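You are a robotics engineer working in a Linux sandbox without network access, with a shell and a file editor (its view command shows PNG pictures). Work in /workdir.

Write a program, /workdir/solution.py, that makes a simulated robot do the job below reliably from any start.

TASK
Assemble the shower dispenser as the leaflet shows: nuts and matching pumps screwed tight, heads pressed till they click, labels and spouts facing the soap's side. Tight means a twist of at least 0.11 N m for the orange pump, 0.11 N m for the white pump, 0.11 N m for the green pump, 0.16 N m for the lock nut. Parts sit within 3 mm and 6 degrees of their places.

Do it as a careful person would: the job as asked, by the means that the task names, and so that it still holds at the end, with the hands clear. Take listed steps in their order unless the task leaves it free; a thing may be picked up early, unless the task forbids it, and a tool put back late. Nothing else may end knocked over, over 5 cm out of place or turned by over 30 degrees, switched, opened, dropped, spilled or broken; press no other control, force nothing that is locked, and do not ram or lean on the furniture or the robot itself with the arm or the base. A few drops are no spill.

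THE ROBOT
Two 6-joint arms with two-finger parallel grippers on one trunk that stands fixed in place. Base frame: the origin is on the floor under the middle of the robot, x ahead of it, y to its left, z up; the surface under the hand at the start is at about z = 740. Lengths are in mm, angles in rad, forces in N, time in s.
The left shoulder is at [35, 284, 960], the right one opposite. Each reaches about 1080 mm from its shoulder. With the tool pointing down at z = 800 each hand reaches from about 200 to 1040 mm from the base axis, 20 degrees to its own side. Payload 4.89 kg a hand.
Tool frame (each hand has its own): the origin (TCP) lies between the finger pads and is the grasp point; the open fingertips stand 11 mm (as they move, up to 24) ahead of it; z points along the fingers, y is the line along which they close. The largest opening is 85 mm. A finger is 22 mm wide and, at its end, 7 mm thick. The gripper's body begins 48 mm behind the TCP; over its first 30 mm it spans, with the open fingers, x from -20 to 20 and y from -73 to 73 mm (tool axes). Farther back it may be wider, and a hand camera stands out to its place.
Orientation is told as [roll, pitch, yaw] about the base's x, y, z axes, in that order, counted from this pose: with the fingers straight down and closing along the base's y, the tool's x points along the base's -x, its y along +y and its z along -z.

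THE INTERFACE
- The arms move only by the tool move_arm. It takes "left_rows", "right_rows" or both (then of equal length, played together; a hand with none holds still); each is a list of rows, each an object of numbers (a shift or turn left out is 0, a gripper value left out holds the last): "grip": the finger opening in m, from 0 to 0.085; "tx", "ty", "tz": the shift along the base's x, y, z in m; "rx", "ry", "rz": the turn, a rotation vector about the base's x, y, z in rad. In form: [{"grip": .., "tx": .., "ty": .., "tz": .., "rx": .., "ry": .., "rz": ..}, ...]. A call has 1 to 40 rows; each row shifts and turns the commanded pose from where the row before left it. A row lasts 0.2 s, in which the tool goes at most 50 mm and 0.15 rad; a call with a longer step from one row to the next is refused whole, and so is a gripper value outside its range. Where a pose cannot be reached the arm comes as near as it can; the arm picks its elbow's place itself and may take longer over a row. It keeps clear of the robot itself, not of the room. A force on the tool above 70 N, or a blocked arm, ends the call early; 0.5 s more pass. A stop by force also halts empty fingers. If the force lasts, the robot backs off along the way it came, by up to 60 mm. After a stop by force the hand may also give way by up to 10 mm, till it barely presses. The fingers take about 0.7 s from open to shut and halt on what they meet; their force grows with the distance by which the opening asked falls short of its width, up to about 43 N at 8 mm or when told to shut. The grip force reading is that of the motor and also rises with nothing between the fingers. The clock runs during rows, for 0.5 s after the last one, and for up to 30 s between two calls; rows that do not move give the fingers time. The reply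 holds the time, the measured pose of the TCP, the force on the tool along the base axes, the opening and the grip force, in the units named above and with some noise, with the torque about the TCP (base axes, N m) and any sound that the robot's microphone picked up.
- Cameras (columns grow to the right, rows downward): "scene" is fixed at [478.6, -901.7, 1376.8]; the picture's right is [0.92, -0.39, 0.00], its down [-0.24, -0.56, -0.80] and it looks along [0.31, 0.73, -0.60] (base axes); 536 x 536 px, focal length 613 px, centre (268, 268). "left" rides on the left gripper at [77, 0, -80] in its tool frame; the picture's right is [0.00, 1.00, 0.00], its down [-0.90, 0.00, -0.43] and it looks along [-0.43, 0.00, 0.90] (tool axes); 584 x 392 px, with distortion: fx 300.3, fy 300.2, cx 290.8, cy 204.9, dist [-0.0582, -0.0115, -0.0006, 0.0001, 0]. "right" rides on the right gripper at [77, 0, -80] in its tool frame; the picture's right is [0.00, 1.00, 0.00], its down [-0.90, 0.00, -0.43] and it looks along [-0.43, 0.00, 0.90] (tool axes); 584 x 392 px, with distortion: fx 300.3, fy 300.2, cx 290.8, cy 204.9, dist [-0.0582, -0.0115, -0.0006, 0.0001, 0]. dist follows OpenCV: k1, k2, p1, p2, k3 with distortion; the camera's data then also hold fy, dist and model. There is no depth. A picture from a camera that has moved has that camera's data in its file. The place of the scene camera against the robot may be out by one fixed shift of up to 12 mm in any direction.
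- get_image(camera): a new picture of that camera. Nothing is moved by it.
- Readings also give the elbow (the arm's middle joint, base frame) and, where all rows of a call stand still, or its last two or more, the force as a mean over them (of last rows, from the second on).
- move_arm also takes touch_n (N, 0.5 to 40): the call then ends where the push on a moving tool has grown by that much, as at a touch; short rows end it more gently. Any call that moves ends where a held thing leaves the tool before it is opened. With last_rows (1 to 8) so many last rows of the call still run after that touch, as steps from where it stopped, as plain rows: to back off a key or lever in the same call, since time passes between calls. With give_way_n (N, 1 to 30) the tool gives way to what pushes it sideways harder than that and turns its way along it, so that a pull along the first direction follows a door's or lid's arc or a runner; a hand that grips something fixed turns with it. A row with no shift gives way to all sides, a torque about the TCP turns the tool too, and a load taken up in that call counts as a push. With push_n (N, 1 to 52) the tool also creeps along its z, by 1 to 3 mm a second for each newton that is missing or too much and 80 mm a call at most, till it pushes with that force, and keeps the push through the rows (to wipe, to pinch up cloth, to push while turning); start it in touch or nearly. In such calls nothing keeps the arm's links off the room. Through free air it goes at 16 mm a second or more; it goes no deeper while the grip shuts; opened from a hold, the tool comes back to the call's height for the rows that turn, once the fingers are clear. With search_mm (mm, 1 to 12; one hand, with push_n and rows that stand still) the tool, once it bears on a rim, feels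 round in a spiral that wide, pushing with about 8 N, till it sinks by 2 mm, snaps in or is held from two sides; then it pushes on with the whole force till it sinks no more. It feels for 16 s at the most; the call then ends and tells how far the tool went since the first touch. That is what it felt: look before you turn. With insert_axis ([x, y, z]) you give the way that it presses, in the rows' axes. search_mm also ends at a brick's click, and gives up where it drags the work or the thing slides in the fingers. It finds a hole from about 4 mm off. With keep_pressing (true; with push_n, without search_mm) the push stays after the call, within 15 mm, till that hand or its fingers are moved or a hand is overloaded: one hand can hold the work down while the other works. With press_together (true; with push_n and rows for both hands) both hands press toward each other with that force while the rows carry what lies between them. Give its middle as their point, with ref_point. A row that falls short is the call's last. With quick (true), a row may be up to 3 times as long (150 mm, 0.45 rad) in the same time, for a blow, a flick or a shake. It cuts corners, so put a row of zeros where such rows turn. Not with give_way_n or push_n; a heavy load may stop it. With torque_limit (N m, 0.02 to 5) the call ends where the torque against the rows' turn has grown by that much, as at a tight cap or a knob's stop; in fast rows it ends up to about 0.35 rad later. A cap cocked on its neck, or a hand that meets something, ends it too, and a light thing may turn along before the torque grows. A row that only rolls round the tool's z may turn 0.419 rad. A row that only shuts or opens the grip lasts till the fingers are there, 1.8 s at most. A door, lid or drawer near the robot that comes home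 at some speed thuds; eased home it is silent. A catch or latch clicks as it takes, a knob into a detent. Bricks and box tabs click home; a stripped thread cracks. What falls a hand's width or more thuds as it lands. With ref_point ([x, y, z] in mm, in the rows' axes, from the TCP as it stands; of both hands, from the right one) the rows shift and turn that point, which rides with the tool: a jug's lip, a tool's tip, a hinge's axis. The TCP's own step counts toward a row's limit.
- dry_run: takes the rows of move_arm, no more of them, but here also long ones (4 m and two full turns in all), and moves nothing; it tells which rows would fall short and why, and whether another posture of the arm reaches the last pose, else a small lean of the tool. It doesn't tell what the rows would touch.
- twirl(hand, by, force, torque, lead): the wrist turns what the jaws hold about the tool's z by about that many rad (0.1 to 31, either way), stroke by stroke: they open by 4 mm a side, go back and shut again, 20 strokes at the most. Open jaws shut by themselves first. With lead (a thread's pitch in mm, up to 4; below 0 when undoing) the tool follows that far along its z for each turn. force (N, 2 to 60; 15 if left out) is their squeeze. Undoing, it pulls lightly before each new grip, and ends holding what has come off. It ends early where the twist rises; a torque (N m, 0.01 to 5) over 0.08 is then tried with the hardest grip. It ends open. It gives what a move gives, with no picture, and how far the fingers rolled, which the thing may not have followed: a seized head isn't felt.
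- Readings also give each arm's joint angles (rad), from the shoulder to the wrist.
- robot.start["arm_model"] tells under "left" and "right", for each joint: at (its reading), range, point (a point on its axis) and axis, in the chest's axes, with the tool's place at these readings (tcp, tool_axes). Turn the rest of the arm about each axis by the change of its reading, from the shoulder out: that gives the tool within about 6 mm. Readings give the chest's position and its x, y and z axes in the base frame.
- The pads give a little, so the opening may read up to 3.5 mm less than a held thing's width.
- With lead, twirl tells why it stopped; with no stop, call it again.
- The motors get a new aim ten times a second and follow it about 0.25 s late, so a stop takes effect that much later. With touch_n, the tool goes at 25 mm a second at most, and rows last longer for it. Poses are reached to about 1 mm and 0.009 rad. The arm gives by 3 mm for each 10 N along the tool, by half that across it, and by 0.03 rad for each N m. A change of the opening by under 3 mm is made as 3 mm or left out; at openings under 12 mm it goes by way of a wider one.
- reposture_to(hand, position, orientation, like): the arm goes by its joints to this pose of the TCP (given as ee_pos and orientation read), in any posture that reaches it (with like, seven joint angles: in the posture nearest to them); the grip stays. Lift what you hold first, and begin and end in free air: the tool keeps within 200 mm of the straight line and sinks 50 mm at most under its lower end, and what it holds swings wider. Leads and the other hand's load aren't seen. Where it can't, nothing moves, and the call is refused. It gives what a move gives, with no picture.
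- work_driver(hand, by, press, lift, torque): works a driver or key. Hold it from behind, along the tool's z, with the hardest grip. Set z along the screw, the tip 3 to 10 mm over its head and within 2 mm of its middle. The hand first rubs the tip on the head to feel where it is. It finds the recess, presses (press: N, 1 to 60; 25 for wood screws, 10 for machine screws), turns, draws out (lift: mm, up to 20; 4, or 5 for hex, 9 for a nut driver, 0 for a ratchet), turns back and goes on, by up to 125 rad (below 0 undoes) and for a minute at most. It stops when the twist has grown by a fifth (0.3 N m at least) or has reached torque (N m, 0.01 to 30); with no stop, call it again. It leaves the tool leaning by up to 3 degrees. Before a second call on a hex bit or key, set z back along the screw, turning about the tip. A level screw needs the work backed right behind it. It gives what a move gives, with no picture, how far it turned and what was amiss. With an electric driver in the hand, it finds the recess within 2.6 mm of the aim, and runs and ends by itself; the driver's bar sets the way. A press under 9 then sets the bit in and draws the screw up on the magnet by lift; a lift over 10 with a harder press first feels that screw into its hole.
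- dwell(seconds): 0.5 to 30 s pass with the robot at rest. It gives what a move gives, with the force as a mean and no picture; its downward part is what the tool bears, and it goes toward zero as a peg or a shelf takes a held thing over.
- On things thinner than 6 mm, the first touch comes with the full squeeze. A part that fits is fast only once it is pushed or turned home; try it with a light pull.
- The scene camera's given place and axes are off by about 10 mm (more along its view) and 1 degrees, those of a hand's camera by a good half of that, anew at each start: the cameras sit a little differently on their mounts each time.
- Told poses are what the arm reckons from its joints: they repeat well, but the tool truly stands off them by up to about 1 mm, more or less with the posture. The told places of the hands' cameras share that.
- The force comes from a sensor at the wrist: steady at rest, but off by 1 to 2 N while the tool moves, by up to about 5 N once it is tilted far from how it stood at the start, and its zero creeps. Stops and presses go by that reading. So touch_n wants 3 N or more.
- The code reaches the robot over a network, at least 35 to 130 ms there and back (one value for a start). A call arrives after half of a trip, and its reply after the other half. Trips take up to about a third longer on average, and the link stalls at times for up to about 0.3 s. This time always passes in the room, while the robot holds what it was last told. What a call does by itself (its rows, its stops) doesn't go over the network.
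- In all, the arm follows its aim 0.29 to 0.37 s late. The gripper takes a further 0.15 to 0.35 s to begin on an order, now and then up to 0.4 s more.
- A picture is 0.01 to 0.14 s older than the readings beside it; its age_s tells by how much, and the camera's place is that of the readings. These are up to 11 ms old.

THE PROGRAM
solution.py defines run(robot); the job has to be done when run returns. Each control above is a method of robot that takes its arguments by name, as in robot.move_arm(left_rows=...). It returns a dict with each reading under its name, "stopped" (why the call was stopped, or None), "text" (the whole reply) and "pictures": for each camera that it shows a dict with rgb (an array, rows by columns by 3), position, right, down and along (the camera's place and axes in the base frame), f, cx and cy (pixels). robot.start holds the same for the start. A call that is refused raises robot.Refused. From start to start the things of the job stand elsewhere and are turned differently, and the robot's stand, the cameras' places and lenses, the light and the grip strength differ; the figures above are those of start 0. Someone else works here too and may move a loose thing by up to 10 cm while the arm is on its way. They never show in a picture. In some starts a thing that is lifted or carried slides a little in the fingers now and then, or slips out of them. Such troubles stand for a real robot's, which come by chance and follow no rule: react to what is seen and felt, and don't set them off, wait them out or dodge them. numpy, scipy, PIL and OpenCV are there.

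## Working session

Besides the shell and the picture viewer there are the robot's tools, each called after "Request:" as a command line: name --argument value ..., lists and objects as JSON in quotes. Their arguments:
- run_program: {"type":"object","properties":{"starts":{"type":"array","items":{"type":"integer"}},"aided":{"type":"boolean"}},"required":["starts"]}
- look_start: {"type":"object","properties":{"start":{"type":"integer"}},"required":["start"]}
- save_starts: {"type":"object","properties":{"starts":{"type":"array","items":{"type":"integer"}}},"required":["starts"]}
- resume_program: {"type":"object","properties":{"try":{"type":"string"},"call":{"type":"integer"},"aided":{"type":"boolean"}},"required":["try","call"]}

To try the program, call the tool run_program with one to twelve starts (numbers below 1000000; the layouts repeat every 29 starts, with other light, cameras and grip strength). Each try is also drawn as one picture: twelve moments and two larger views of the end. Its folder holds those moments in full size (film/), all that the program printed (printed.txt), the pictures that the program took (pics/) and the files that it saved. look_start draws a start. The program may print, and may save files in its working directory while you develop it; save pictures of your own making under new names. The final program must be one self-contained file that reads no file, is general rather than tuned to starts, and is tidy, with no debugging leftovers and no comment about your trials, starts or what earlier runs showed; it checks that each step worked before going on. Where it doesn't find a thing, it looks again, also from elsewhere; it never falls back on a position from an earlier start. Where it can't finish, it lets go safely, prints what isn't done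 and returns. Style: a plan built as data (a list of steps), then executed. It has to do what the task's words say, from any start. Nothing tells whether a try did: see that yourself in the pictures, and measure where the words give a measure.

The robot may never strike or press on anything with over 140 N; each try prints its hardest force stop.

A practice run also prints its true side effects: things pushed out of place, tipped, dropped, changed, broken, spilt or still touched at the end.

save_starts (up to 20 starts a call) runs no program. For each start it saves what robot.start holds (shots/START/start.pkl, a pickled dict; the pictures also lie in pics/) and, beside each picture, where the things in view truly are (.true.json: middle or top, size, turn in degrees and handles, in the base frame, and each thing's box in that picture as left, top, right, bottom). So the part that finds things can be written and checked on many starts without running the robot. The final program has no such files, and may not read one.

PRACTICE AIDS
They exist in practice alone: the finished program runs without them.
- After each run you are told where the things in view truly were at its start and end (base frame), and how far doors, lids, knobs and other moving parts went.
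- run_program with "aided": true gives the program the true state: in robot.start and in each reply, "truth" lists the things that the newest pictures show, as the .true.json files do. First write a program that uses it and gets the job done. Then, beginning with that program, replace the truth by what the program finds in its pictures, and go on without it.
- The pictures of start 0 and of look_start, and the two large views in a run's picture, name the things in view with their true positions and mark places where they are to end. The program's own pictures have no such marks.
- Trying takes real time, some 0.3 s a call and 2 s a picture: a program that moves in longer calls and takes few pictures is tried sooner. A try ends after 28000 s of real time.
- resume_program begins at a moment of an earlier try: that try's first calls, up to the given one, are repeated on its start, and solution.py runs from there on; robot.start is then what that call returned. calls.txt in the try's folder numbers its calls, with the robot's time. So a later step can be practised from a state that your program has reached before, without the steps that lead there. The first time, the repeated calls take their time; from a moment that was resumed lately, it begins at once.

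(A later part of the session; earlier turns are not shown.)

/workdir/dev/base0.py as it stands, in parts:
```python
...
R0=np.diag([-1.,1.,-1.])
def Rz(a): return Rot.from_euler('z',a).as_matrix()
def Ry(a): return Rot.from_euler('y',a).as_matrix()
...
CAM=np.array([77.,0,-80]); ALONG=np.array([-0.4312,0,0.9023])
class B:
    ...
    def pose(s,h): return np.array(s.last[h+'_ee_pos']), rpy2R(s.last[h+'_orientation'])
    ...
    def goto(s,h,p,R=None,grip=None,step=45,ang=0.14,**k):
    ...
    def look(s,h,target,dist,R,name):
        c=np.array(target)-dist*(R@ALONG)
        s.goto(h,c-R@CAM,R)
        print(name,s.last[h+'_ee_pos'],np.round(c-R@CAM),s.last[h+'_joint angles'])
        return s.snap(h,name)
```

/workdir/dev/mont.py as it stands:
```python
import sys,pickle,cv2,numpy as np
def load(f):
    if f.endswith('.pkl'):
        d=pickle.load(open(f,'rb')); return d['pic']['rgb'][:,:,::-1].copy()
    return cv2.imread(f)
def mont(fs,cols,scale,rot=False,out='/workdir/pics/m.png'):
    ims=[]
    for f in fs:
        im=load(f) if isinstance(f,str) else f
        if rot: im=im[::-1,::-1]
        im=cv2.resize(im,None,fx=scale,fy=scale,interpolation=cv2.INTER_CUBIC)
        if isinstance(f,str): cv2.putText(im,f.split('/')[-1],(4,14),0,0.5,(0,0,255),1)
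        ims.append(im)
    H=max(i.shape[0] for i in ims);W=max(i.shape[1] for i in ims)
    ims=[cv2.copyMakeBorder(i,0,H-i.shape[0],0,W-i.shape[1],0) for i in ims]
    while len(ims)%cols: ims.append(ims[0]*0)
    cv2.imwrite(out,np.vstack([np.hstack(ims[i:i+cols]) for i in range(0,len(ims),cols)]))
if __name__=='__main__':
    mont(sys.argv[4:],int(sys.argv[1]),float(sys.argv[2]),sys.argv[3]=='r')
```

View /workdir/pics/m.png

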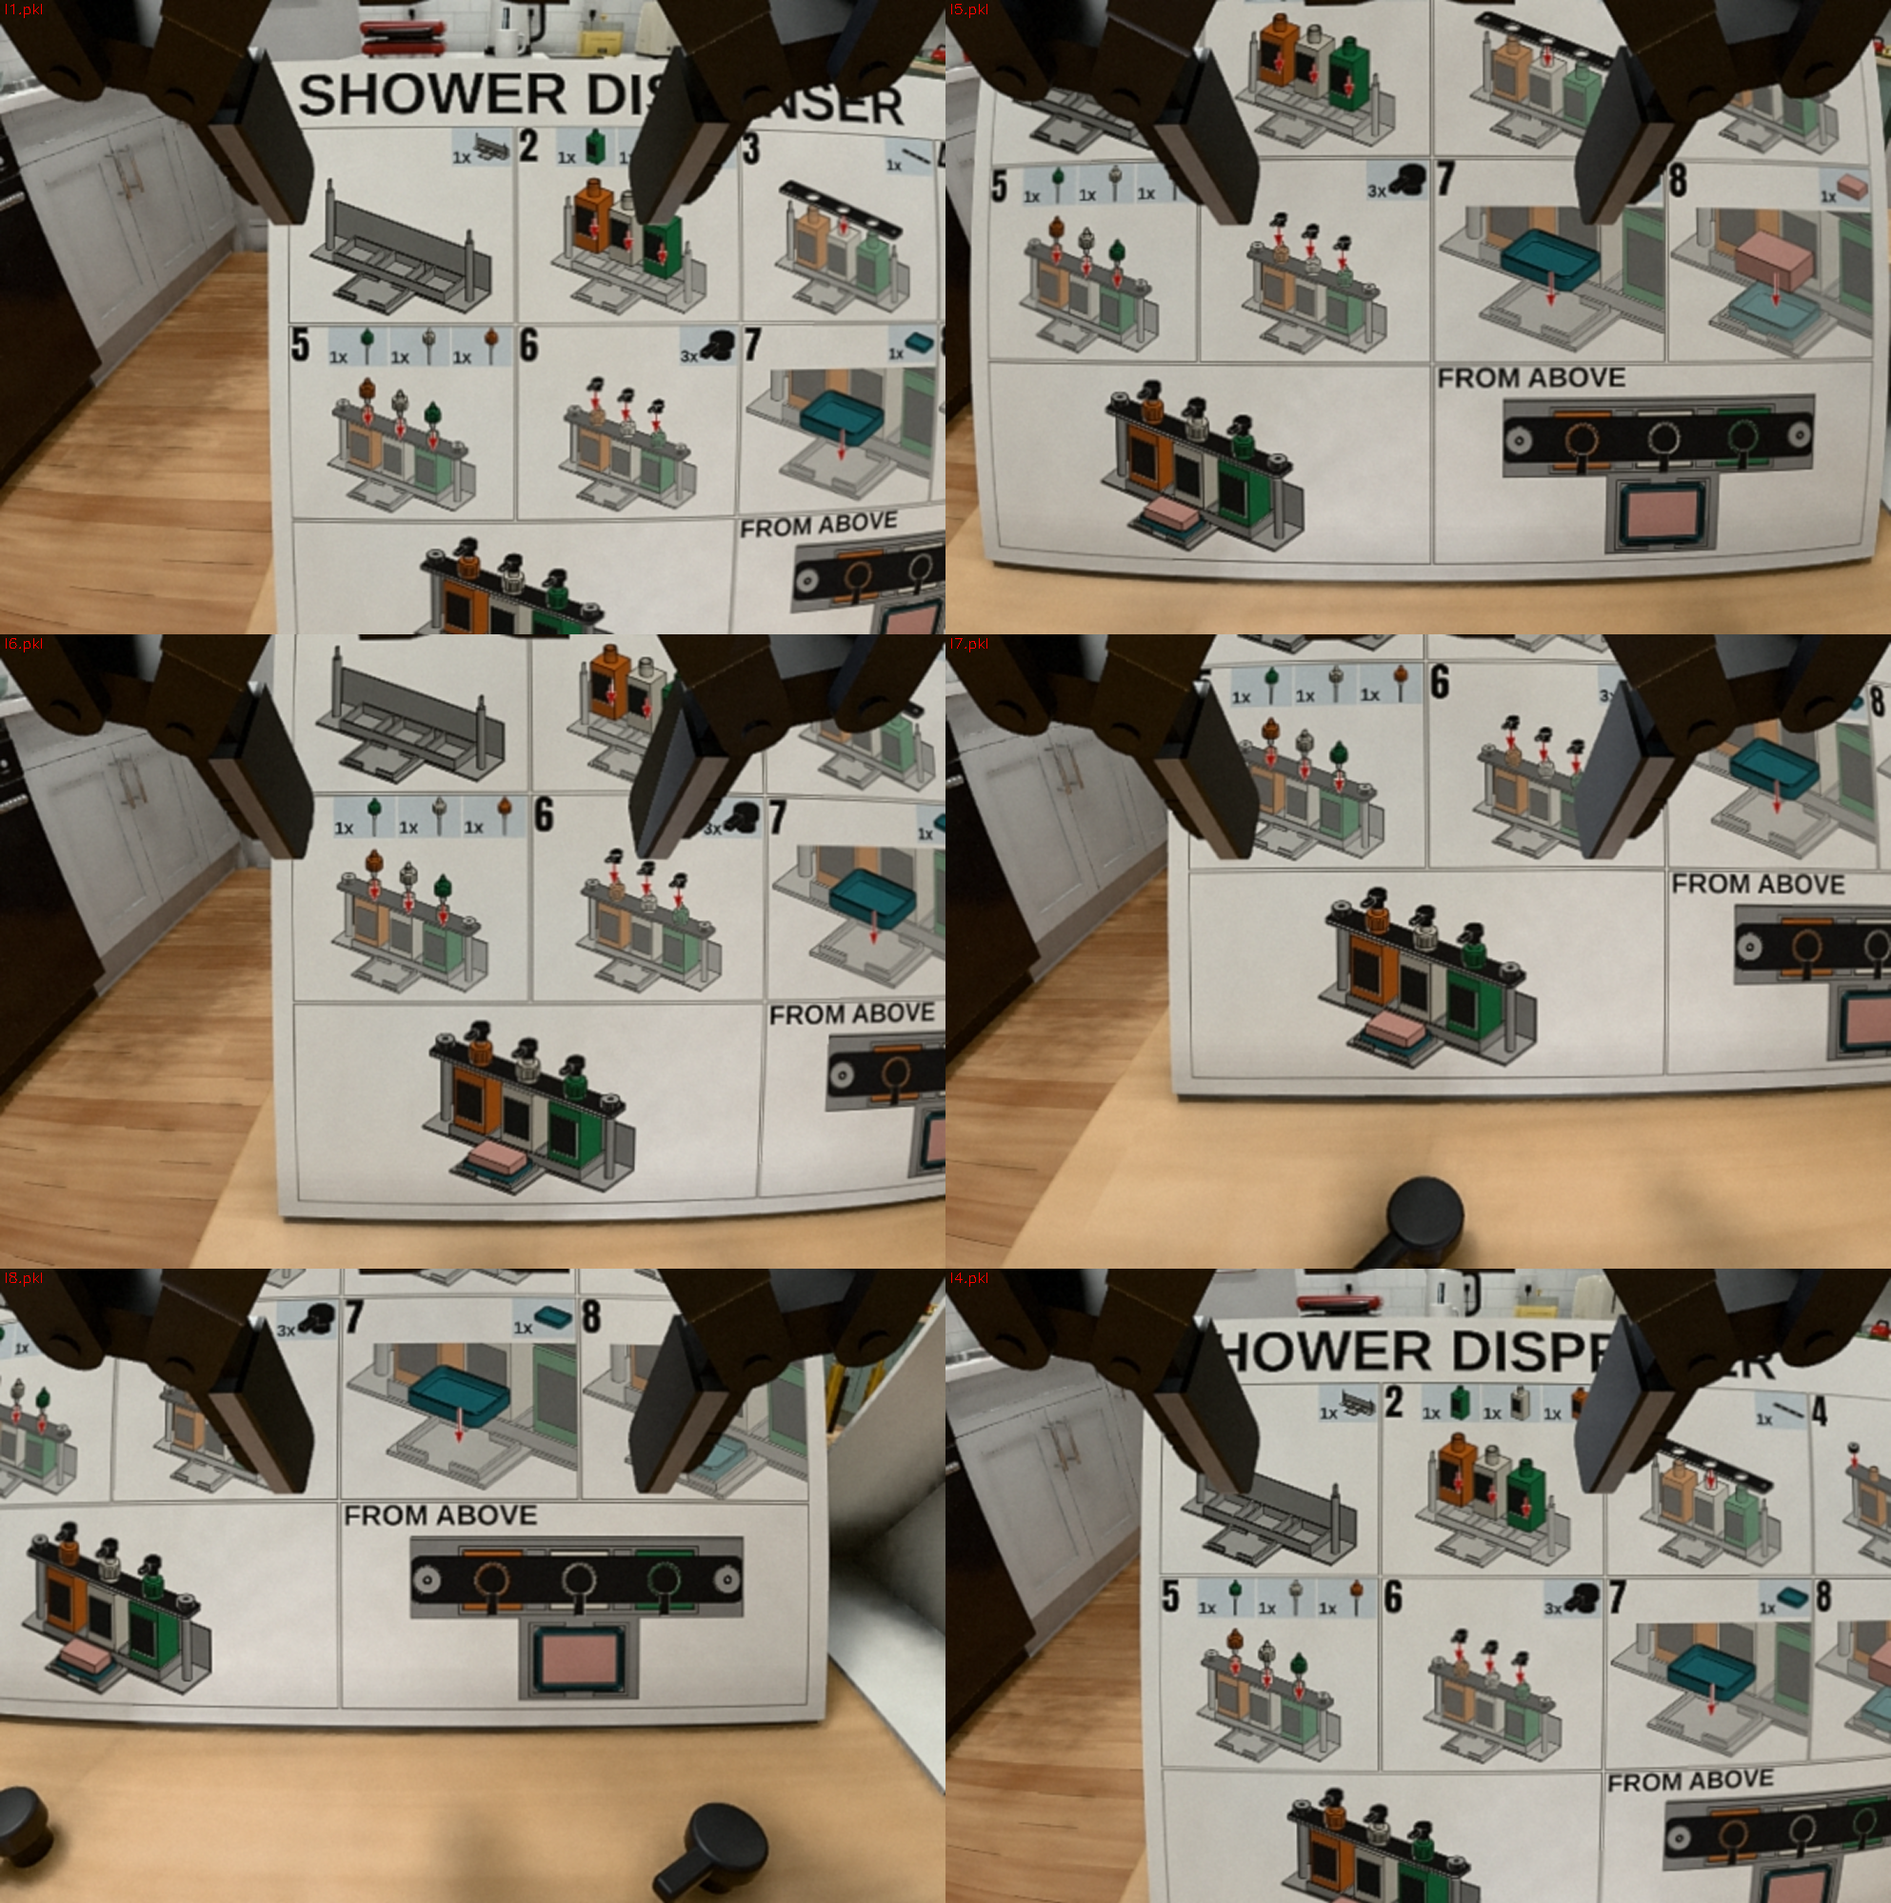

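View /workdir/pics/m2.png

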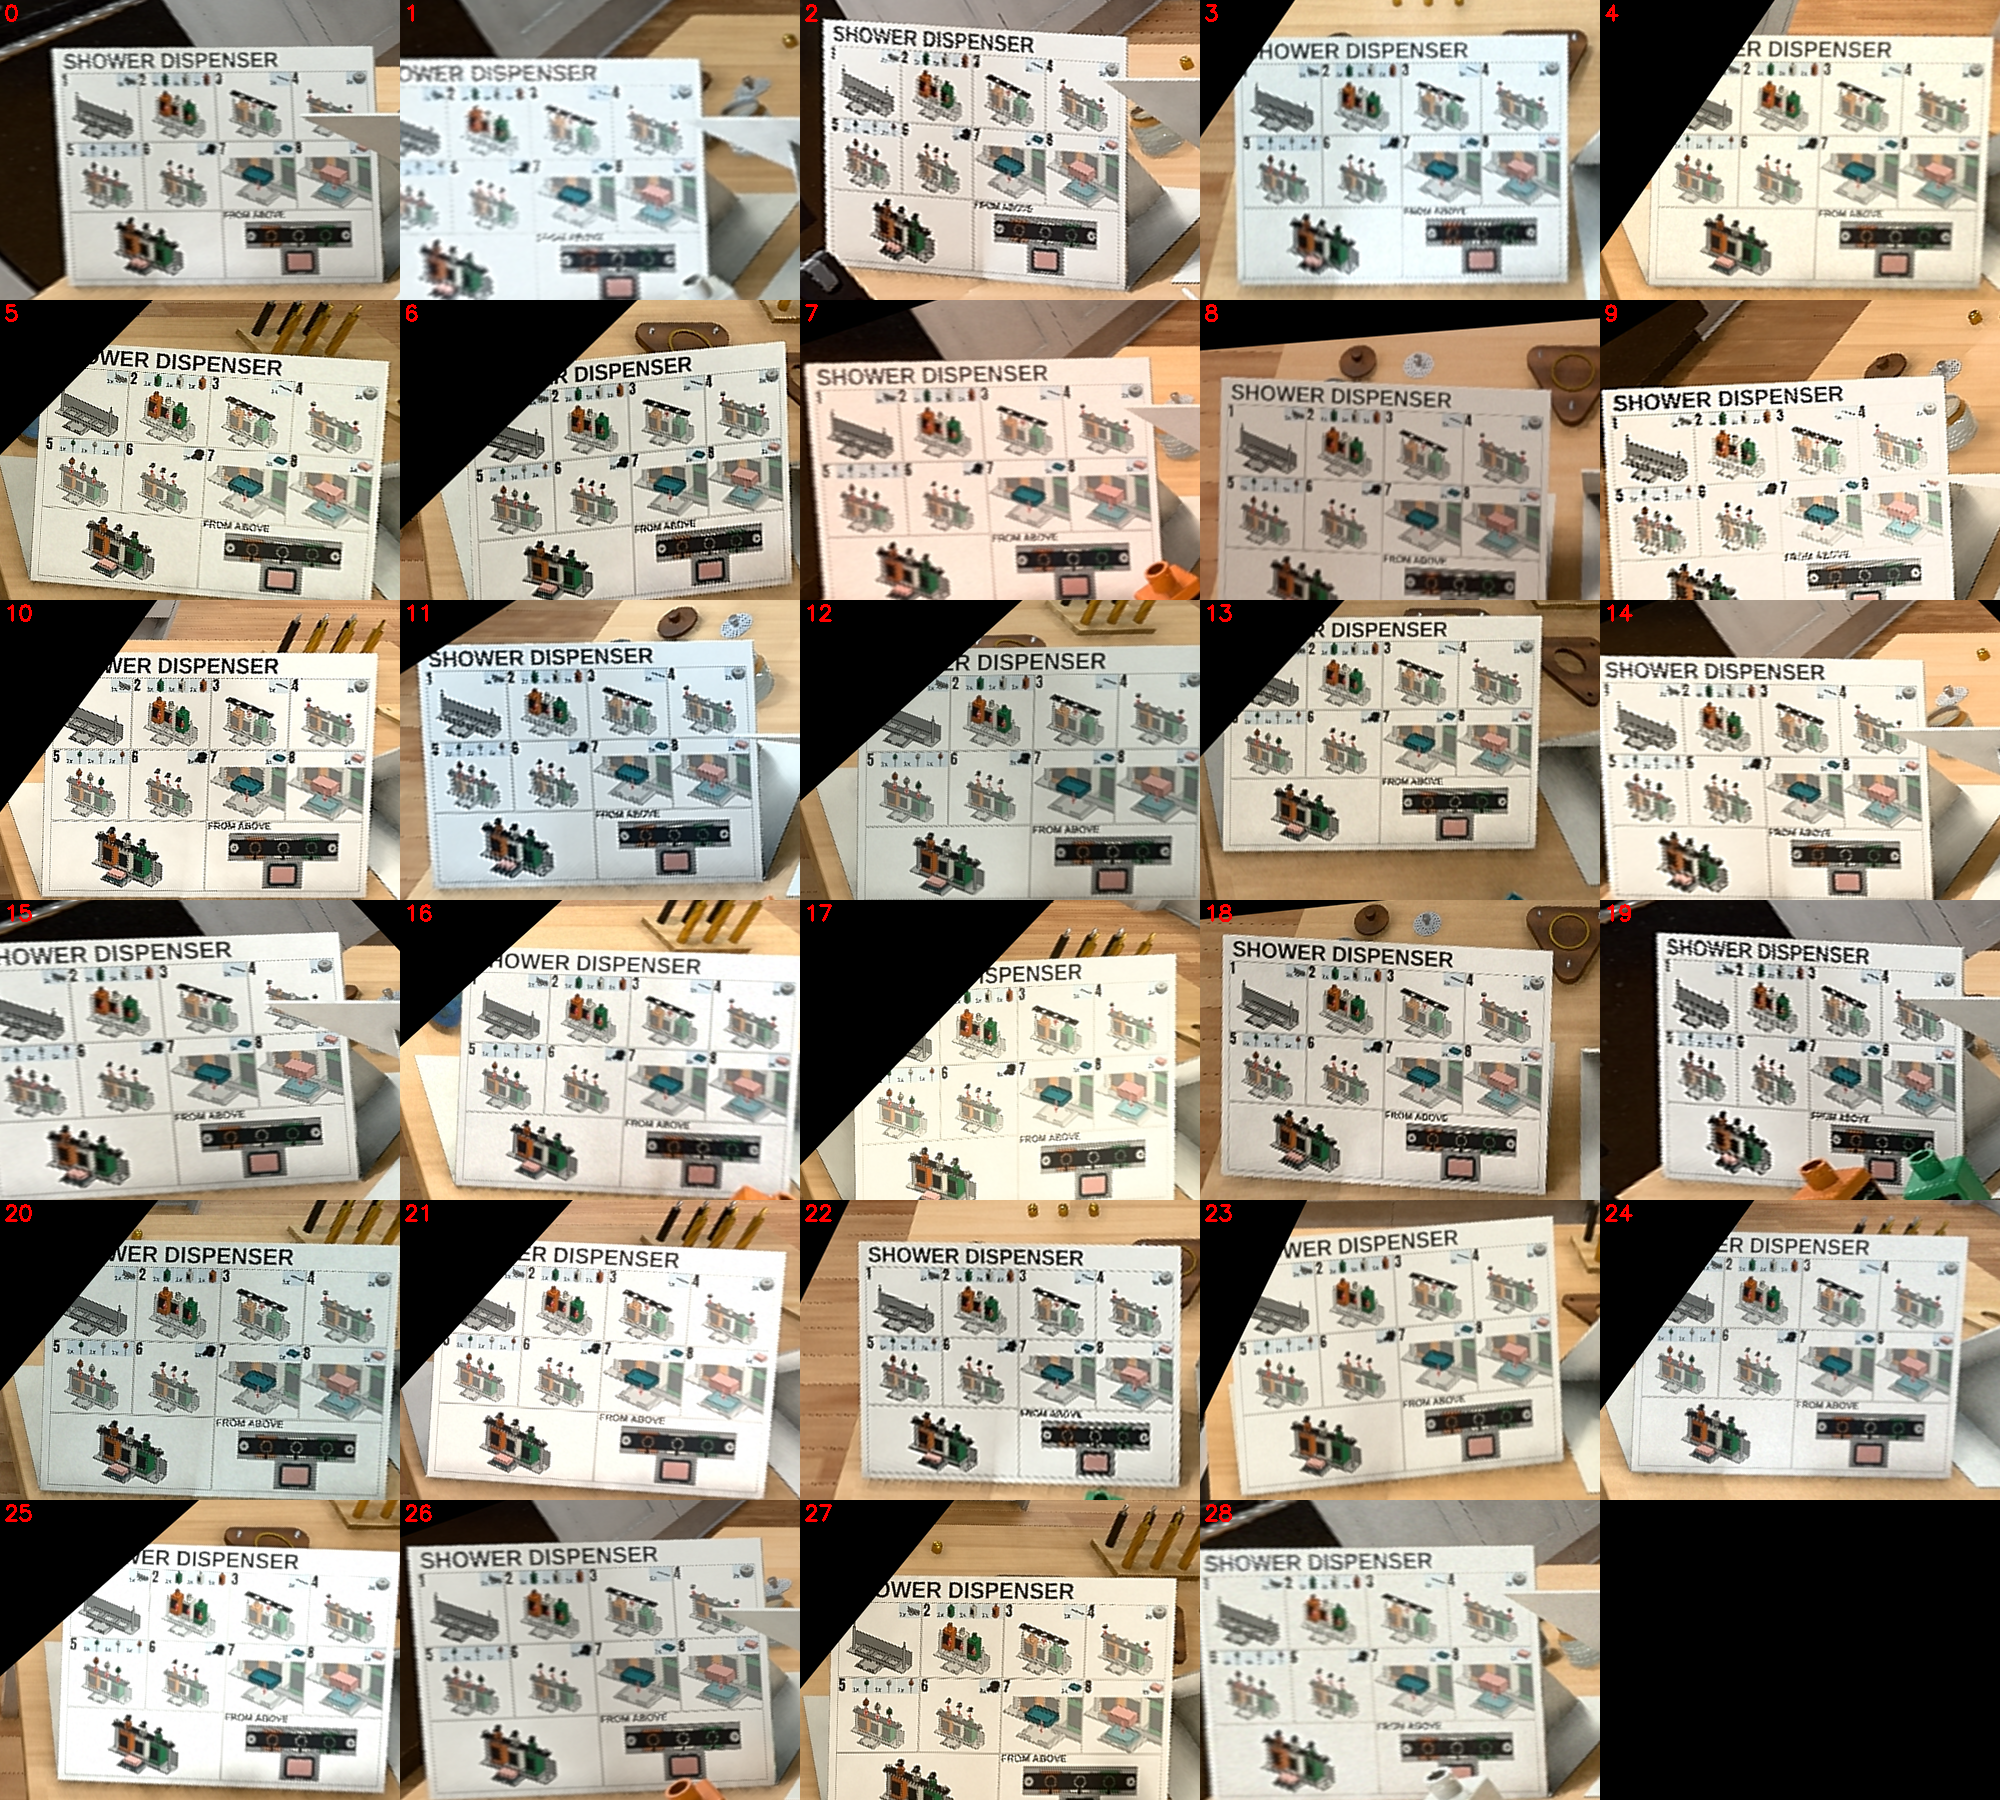

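```bash
cd /workdir; cat dev/base0.py > solution.py; cat >> solution.py <<'E'
def run(robot):
    b=B(robot)
    def view(h,name,t,dist,yaw,pitch):
        R=Rz(yaw)@Ry(pitch)@R0
        c=np.array(t)-dist*(R@ALONG); p=c-R@CAM
        p0,_=b.pose(h)
        zz=max(930,p[2])
        b.goto(h,[p0[0],p0[1],max(p0[2],930)])
        b.goto(h,[p[0],p[1],zz],R)
        b.look(h,t,dist,R,name)
    b.goto('left',[500,450,1100])
    view('right','rack0',[781,-106,760],290,0,0.446)
    view('right','rack1',[781,-106,780],260,0,0)
    view('right','rack2',[781,-106,780],260,0,-0.5)
    view('right','rack3',[715,-115,745],170,0,0.2)
    view('right','rack4',[810,-225,830],190,0,-0.3)
    view('right','rack5',[781,-106,780],290,1.2,-0.2)
    view('right','pump0',[639,-104,754],150,0,0.446)
    view('right','pump1',[639,-104,754],140,-0.7,-0.2)
    view('right','pump2',[639,-104,754],140,0.8,-0.2)
    view('right','nut0',[641,-273,750],140,0,0.446)
    view('right','nut1',[641,-273,750],140,0,-0.4)
    view('right','hold0',[711,-403,814],220,0,0.446)
    view('right','hold1',[711,-403,790],240,0,-0.4)
    view('right','bot0',[741,-596,866],150,0,0.446)
    view('right','bot1',[741,-596,830],200,0,-0.4)
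    view('right','bot2',[792,-391,830],220,-1.2,-0.3)
    b.goto('right',[500,-450,1100])
    view('left','bar0',[662,96,757],220,0,0.446)
    view('left','bar1',[662,96,757],200,0,-0.5)
    view('left','dish0',[856,133,750],150,0,0.3)
    view('left','dish1',[856,133,750],150,0,-0.4)
    view('left','soap0',[766,180,750],150,0,0.446)
    view('left','soap1',[766,180,750],150,0,-0.4)
    view('left','head0',[776,275,750],140,0,0.446)
    view('left','head1',[776,275,750],140,1.3,-0.7)
    view('left','head2',[776,275,750],140,-0.2,-0.7)
E
```

```text
(no output)
```

Request:
run_program --starts '[0]' --aided true

```text
start 0: the program ran to its end; ended at 122 s after 102 calls; force stops 0; side effects: none; picture: runs/005_start0/film.png
truly, at the start (base frame, mm): shower rack middle [781.0, -106.0, 803.0], turned -82.0 degrees; shampoo bottle middle [741.0, -596.0, 803.0], turned 176.0 degrees; conditioner bottle middle [841.0, -534.0, 803.0], turned 175.0 degrees; body wash bottle middle [792.0, -391.0, 803.0], turned -164.0 degrees; lock bar middle [662.0, 96.0, 754.0], turned -87.0 degrees; teal soap dish middle [856.0, 133.0, 748.0], turned -107.0 degrees; pink soap middle [766.0, 180.0, 751.0], turned -94.0 degrees; orange pump middle [790.0, -467.0, 754.0], turned 179.0 degrees; pump head middle [776.0, 275.0, 750.0], turned 79.0 degrees; white pump middle [889.0, -370.0, 754.0], turned -144.0 degrees; pump head middle [957.0, 153.0, 750.0], turned -133.0 degrees; green pump middle [639.0, -104.0, 754.0], turned 138.0 degrees; pump head middle [960.0, -83.0, 750.0], turned -150.0 degrees; lock nut middle [641.0, -273.0, 747.0], turned 53.0 degrees; lock nut middle [608.0, 12.0, 747.0], turned 89.0 degrees; pump holder middle [711.0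, -403.0, 777.0], turned -90.0 degrees
truly, at the end (base frame, mm): shower rack middle [781.0, -106.0, 803.0], turned -82.0 degrees; shampoo bottle middle [741.0, -596.0, 803.0], turned 176.0 degrees; conditioner bottle middle [841.0, -534.0, 803.0], turned 175.0 degrees; body wash bottle middle [792.0, -391.0, 803.0], turned -164.0 degrees; lock bar middle [662.0, 96.0, 754.0], turned -87.0 degrees; teal soap dish middle [856.0, 133.0, 748.0], turned -107.0 degrees; pink soap middle [766.0, 180.0, 751.0], turned -94.0 degrees; orange pump middle [790.0, -467.0, 754.0], turned 179.0 degrees; pump head middle [776.0, 275.0, 750.0], turned 79.0 degrees; white pump middle [889.0, -370.0, 754.0], turned -144.0 degrees; pump head middle [957.0, 153.0, 750.0], turned -133.0 degrees; green pump middle [639.0, -104.0, 754.0], turned 138.0 degrees; pump head middle [960.0, -83.0, 750.0], turned -150.0 degrees; lock nut middle [641.0, -273.0, 747.0], turned 53.0 degrees; lock nut middle [608.0, 12.0, 747.0], turned 89.0 degrees; bar rest middle [662.0, 96.0, 746.0], turned -87.0 degrees
rack0 [794.7, -125.9, 949.3] [ 816. -106.  945.] [0.188, 1.211, 0.0, 0.099, 0.918, 1.501, 0.173]
rack1 [746.0, -106.1, 935.1] [ 746. -106.  935.] [0.25, 0.679, 0.0, 1.185, 1.864, 1.567, 0.243]
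rack2 [676.3, -106.1, 899.1] [ 676. -106.  899.] [0.335, 0.494, 0.0, 1.833, 2.801, 1.735, 0.295]
rack3 [733.0, -115.2, 816.4] [ 733. -115.  816.] [0.23, 0.848, 0.0, 1.164, 1.819, 1.531, 0.227]
rack4 [778.9, -225.1, 914.7] [ 778. -225.  916.] [0.093, 0.572, 0.0, 1.538, 2.412, 1.599, 0.087]
rack5 [750.7, -183.7, 948.5] [ 751. -184.  949.] [0.086, 0.552, 0.0, 1.4, 2.046, 1.391, -1.105]
pump0 [674.0, -104.1, 798.3] [ 674. -104.  799.] [0.241, 0.885, 0.0, 1.134, 1.587, 1.461, 0.22]
pump1 [644.0, -108.5, 802.1] [ 644. -109.  803.] [0.349, 0.632, 0.0, 1.712, 2.445, 1.742, 1.04]
pump2 [643.6, -99.1, 803.1] [644. -99. 803.] [0.264, 0.602, 0.0, 1.791, 2.566, 1.471, -0.525]
nut0 [676.7, -273.2, 791.0] [ 676. -273.  785.] [0.024, 0.782, 0.0, 1.353, 1.703, 1.581, 0.037]
nut1 [637.8, -273.6, 798.4] [ 638. -273.  799.] [0.026, 0.522, 0.0, 2.133, 3.054, 1.583, 0.024]
hold0 [745.8, -403.6, 928.6] [ 746. -403.  929.] [-0.148, 0.794, 0.0, 0.951, 1.302, 1.639, -0.131]
hold1 [633.5, -403.7, 906.1] [ 633. -403.  905.] [-0.25, 0.229, 0.0, 2.15, 2.77, 1.475, -0.232]
bot0 [775.8, -595.5, 910.7] [ 776. -596.  911.] [-0.37, 0.953, 0.0, 0.71, 1.244, 1.73, -0.337]
bot1 [693.7, -596.4, 918.6] [ 693. -596.  919.] [-0.555, 0.37, 0.0, 1.888, 2.608, 1.361, -0.518]
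bot2 [773.4, -343.2, 937.5] [ 773. -342.  938.] [0.014, 0.578, 0.0, 1.408, 2.089, 1.85, 1.194]
bar0 [697.0, 96.3, 871.5] [697.  96. 872.] [0.246, 0.881, 0.0, 0.942, 1.388, 1.466, 0.216]
bar1 [606.2, 96.4, 840.9] [606.  96. 841.] [0.394, 0.513, 0.0, 2.023, 3.005, 1.759, 0.346]
dish0 [859.0, 130.2, 897.3] [884. 133. 799.] [0.176, 1.311, 0.0, 0.04, 1.129, 1.527, 0.169]
dish1 [845.3, 133.0, 806.4] [846. 133. 806.] [0.215, 0.892, 0.0, 1.325, 2.606, 1.658, 0.197]
soap0 [800.9, 180.5, 794.4] [801. 180. 795.] [0.124, 1.173, 0.0, 0.574, 1.306, 1.518, 0.11]
soap1 [755.7, 180.4, 805.0] [756. 180. 806.] [0.171, 0.716, 0.0, 1.693, 2.801, 1.637, 0.154]
head0 [810.9, 275.3, 784.2] [811. 275. 785.] [0.012, 1.141, 0.0, 0.663, 1.356, 1.566, 0.009]
head1 [771.2, 258.2, 795.7] [771. 259. 796.] [0.253, 0.876, 0.0, 1.395, 2.288, 2.271, 1.546]
head2 [759.1, 278.9, 795.5] [759. 278. 796.] [-0.045, 0.756, 0.0, 1.932, 3.374, 1.412, -0.187]
```

```bash
cd /workdir; python3 dev/mont.py 2 1.6 r runs/005_start0/rack{0,1,2,3,4,5}.pkl; cp pics/m.png pics/m2.png;  python3 dev/mont.py 3 1.12 r runs/005_start0/{pump0,pump1,pump2,nut0,nut1,hold0,hold1,bot0,bot1,bot2,bar0,bar1}.pkl
```

```text
(no output)
```

View /workdir/pics/m2.png

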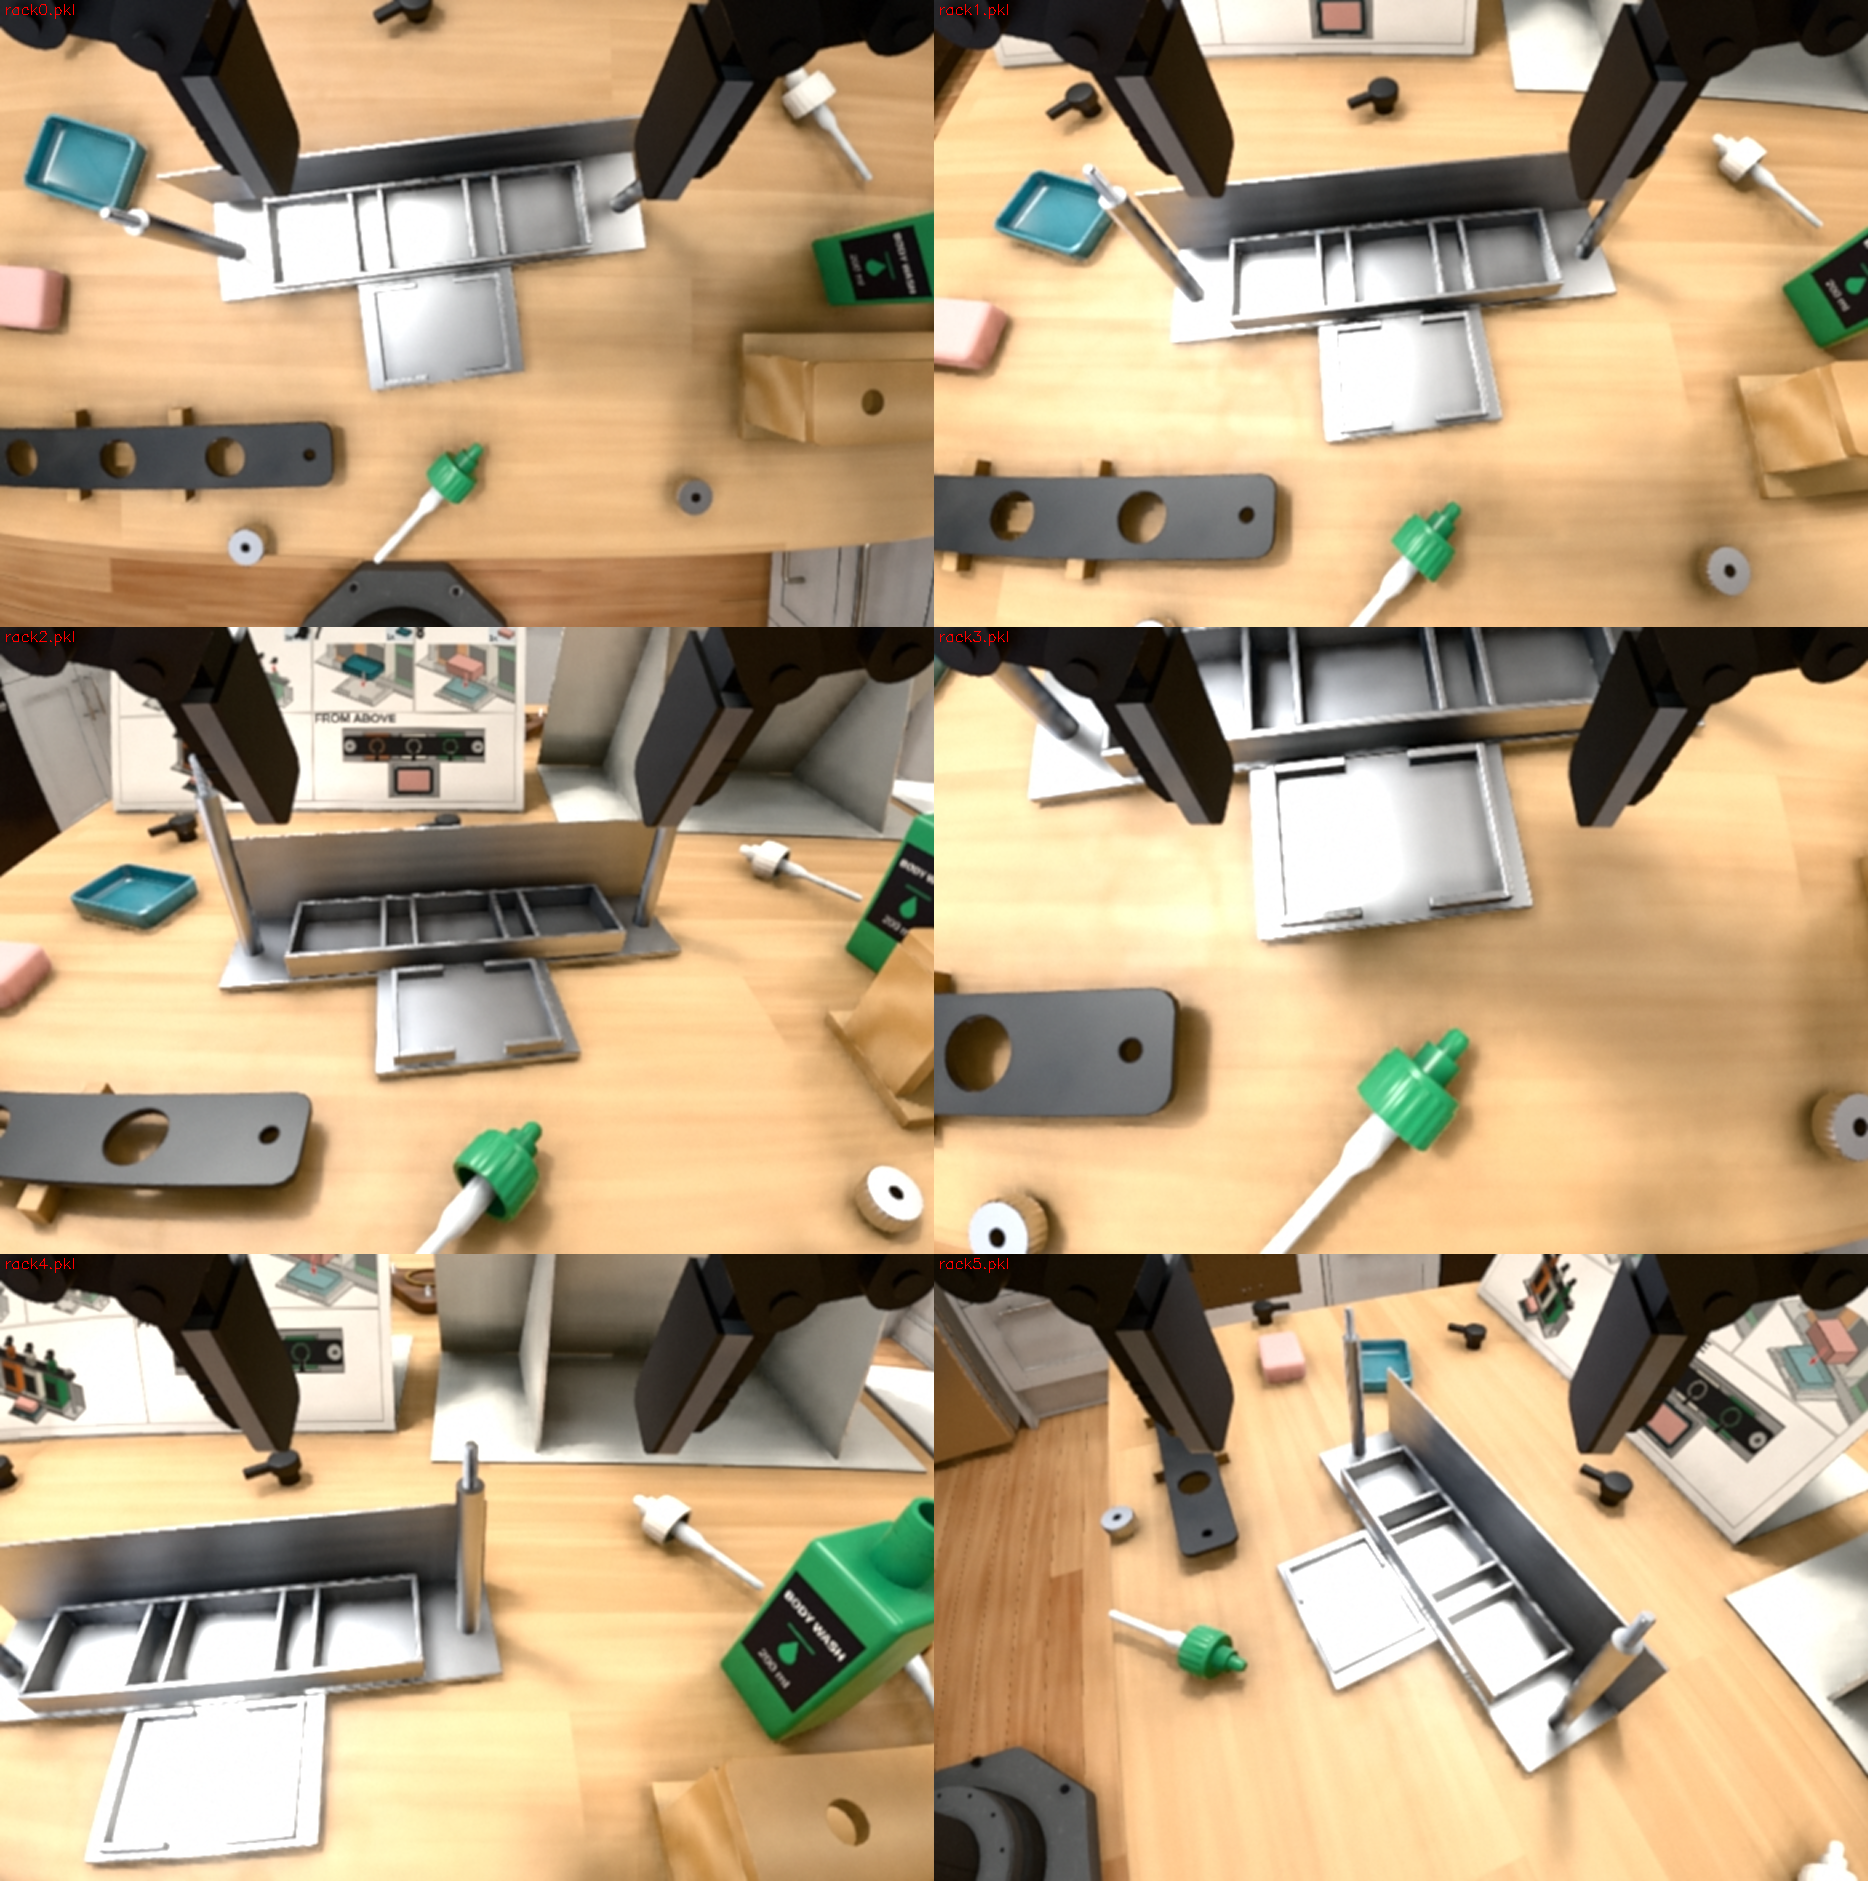

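View /workdir/pics/m.png

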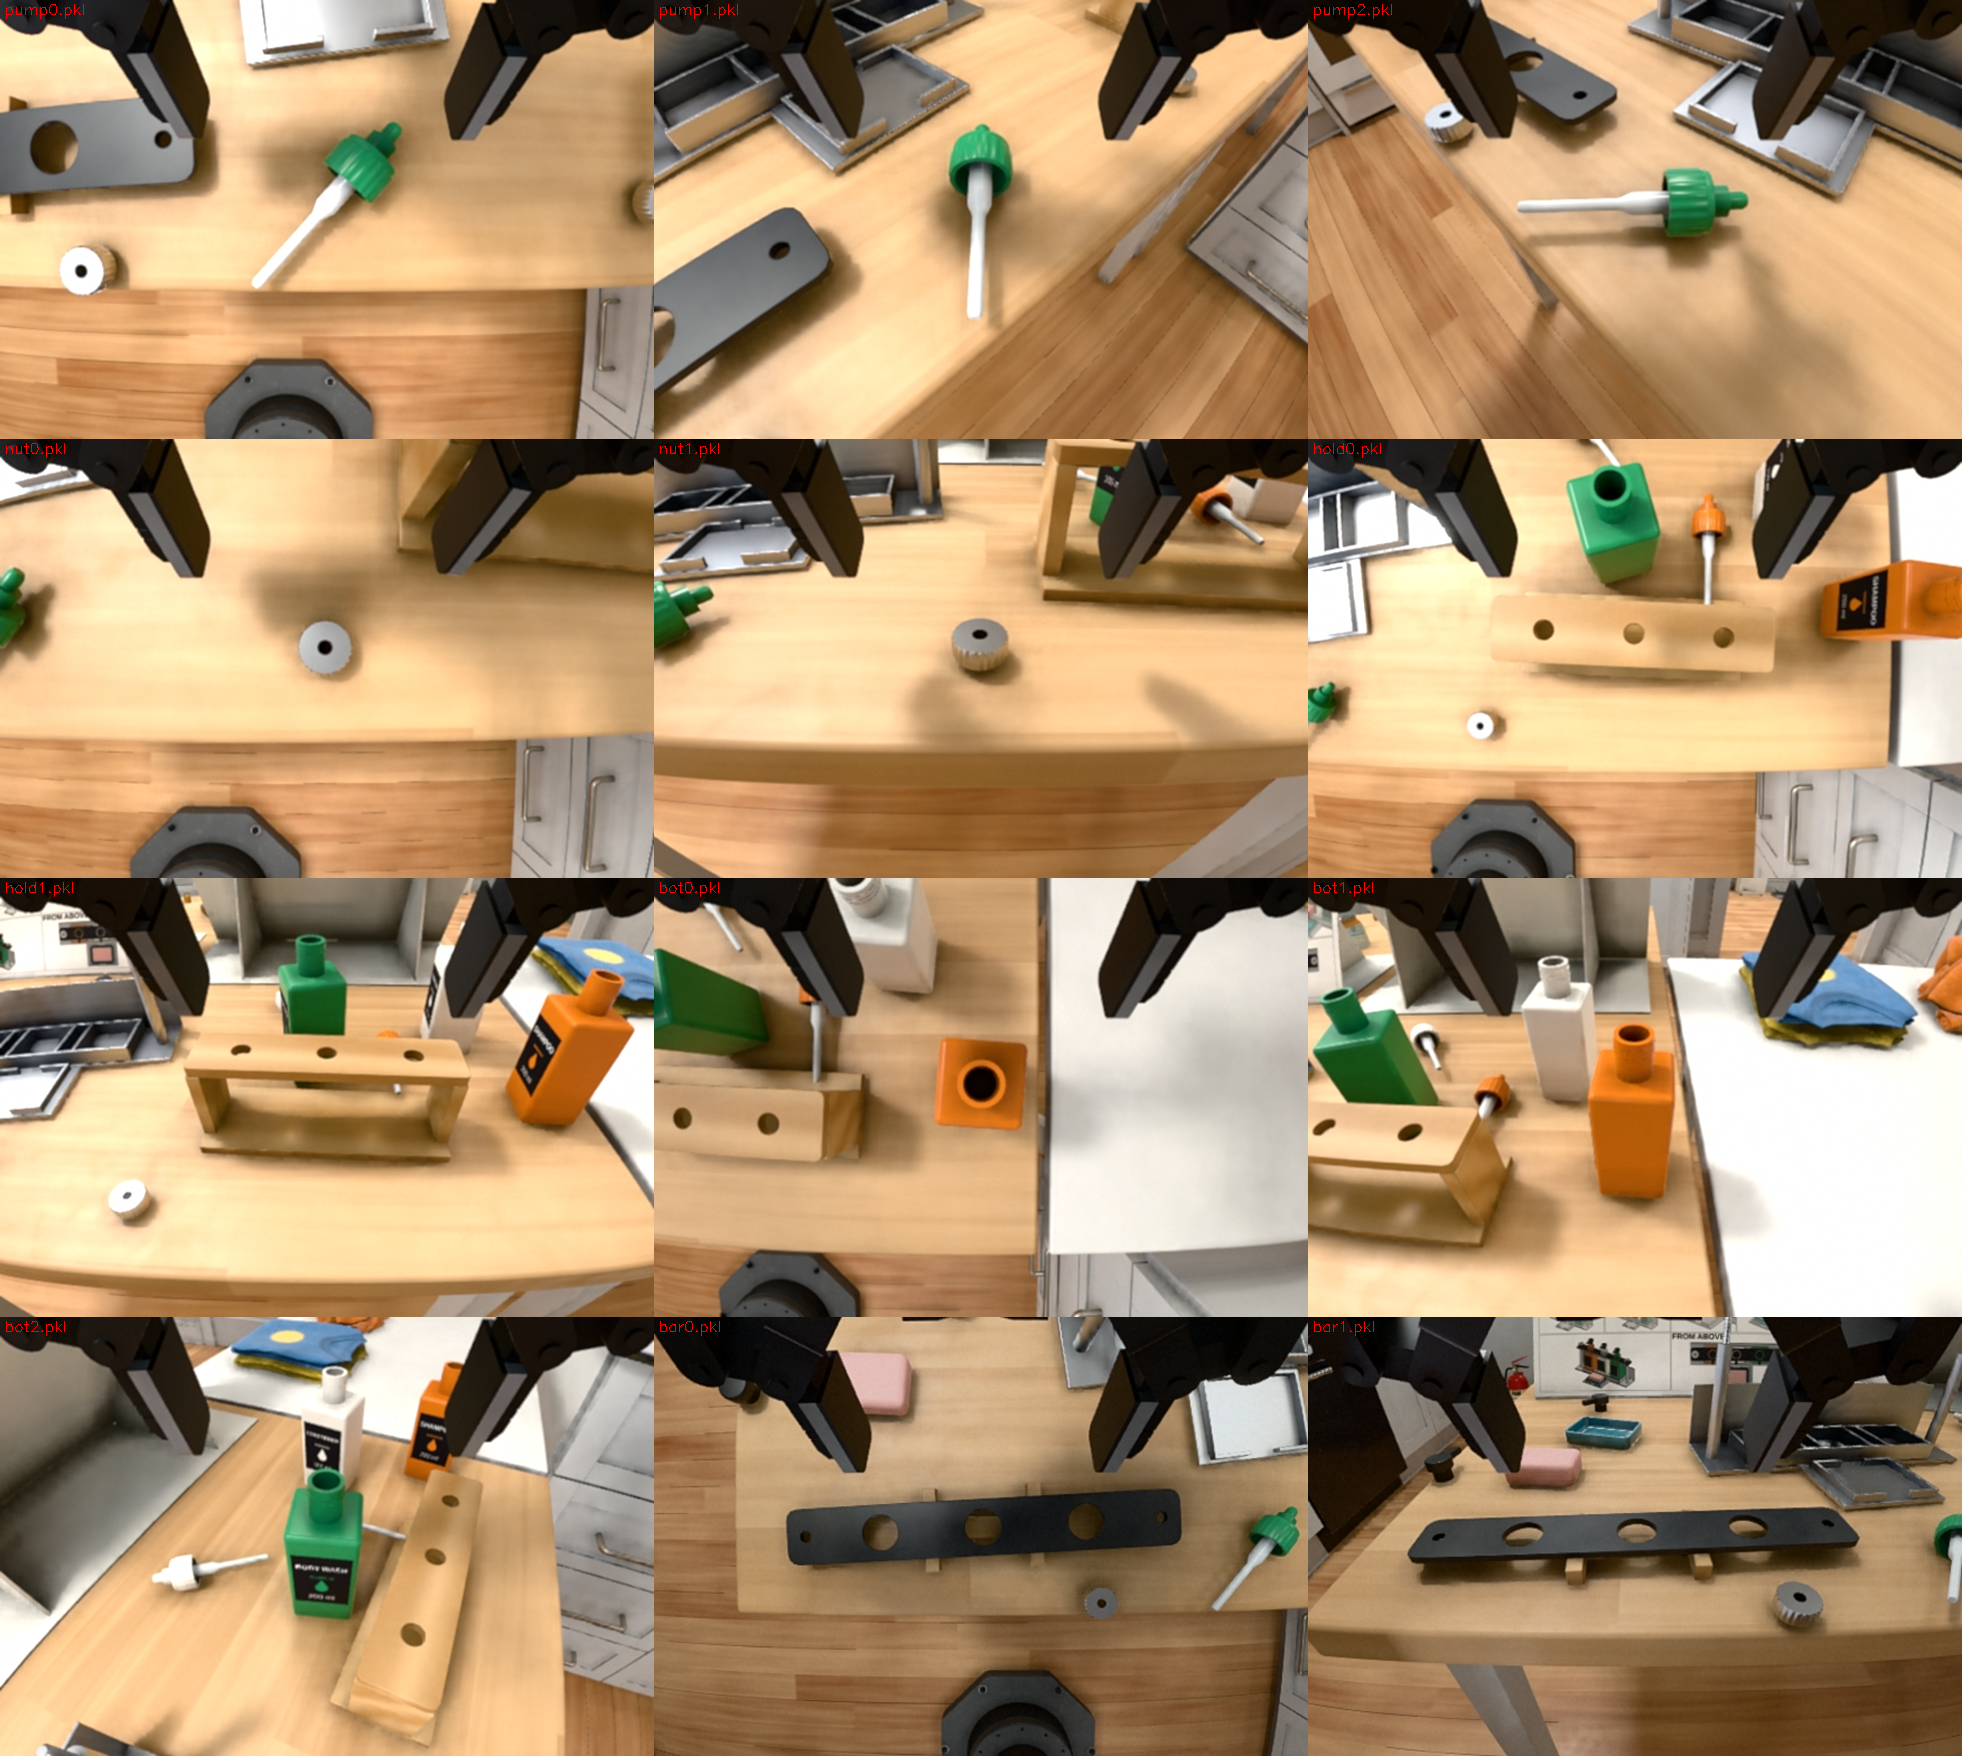

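```bash
cd /workdir; python3 dev/mont.py 3 1.1 r runs/005_start0/{dish0,dish1,soap1,head0,head1,head2}.pkl shots/17/pics/000_left.png shots/17/pics/000_right.png shots/14/pics/000_right.png
```

```text
(no output)
```

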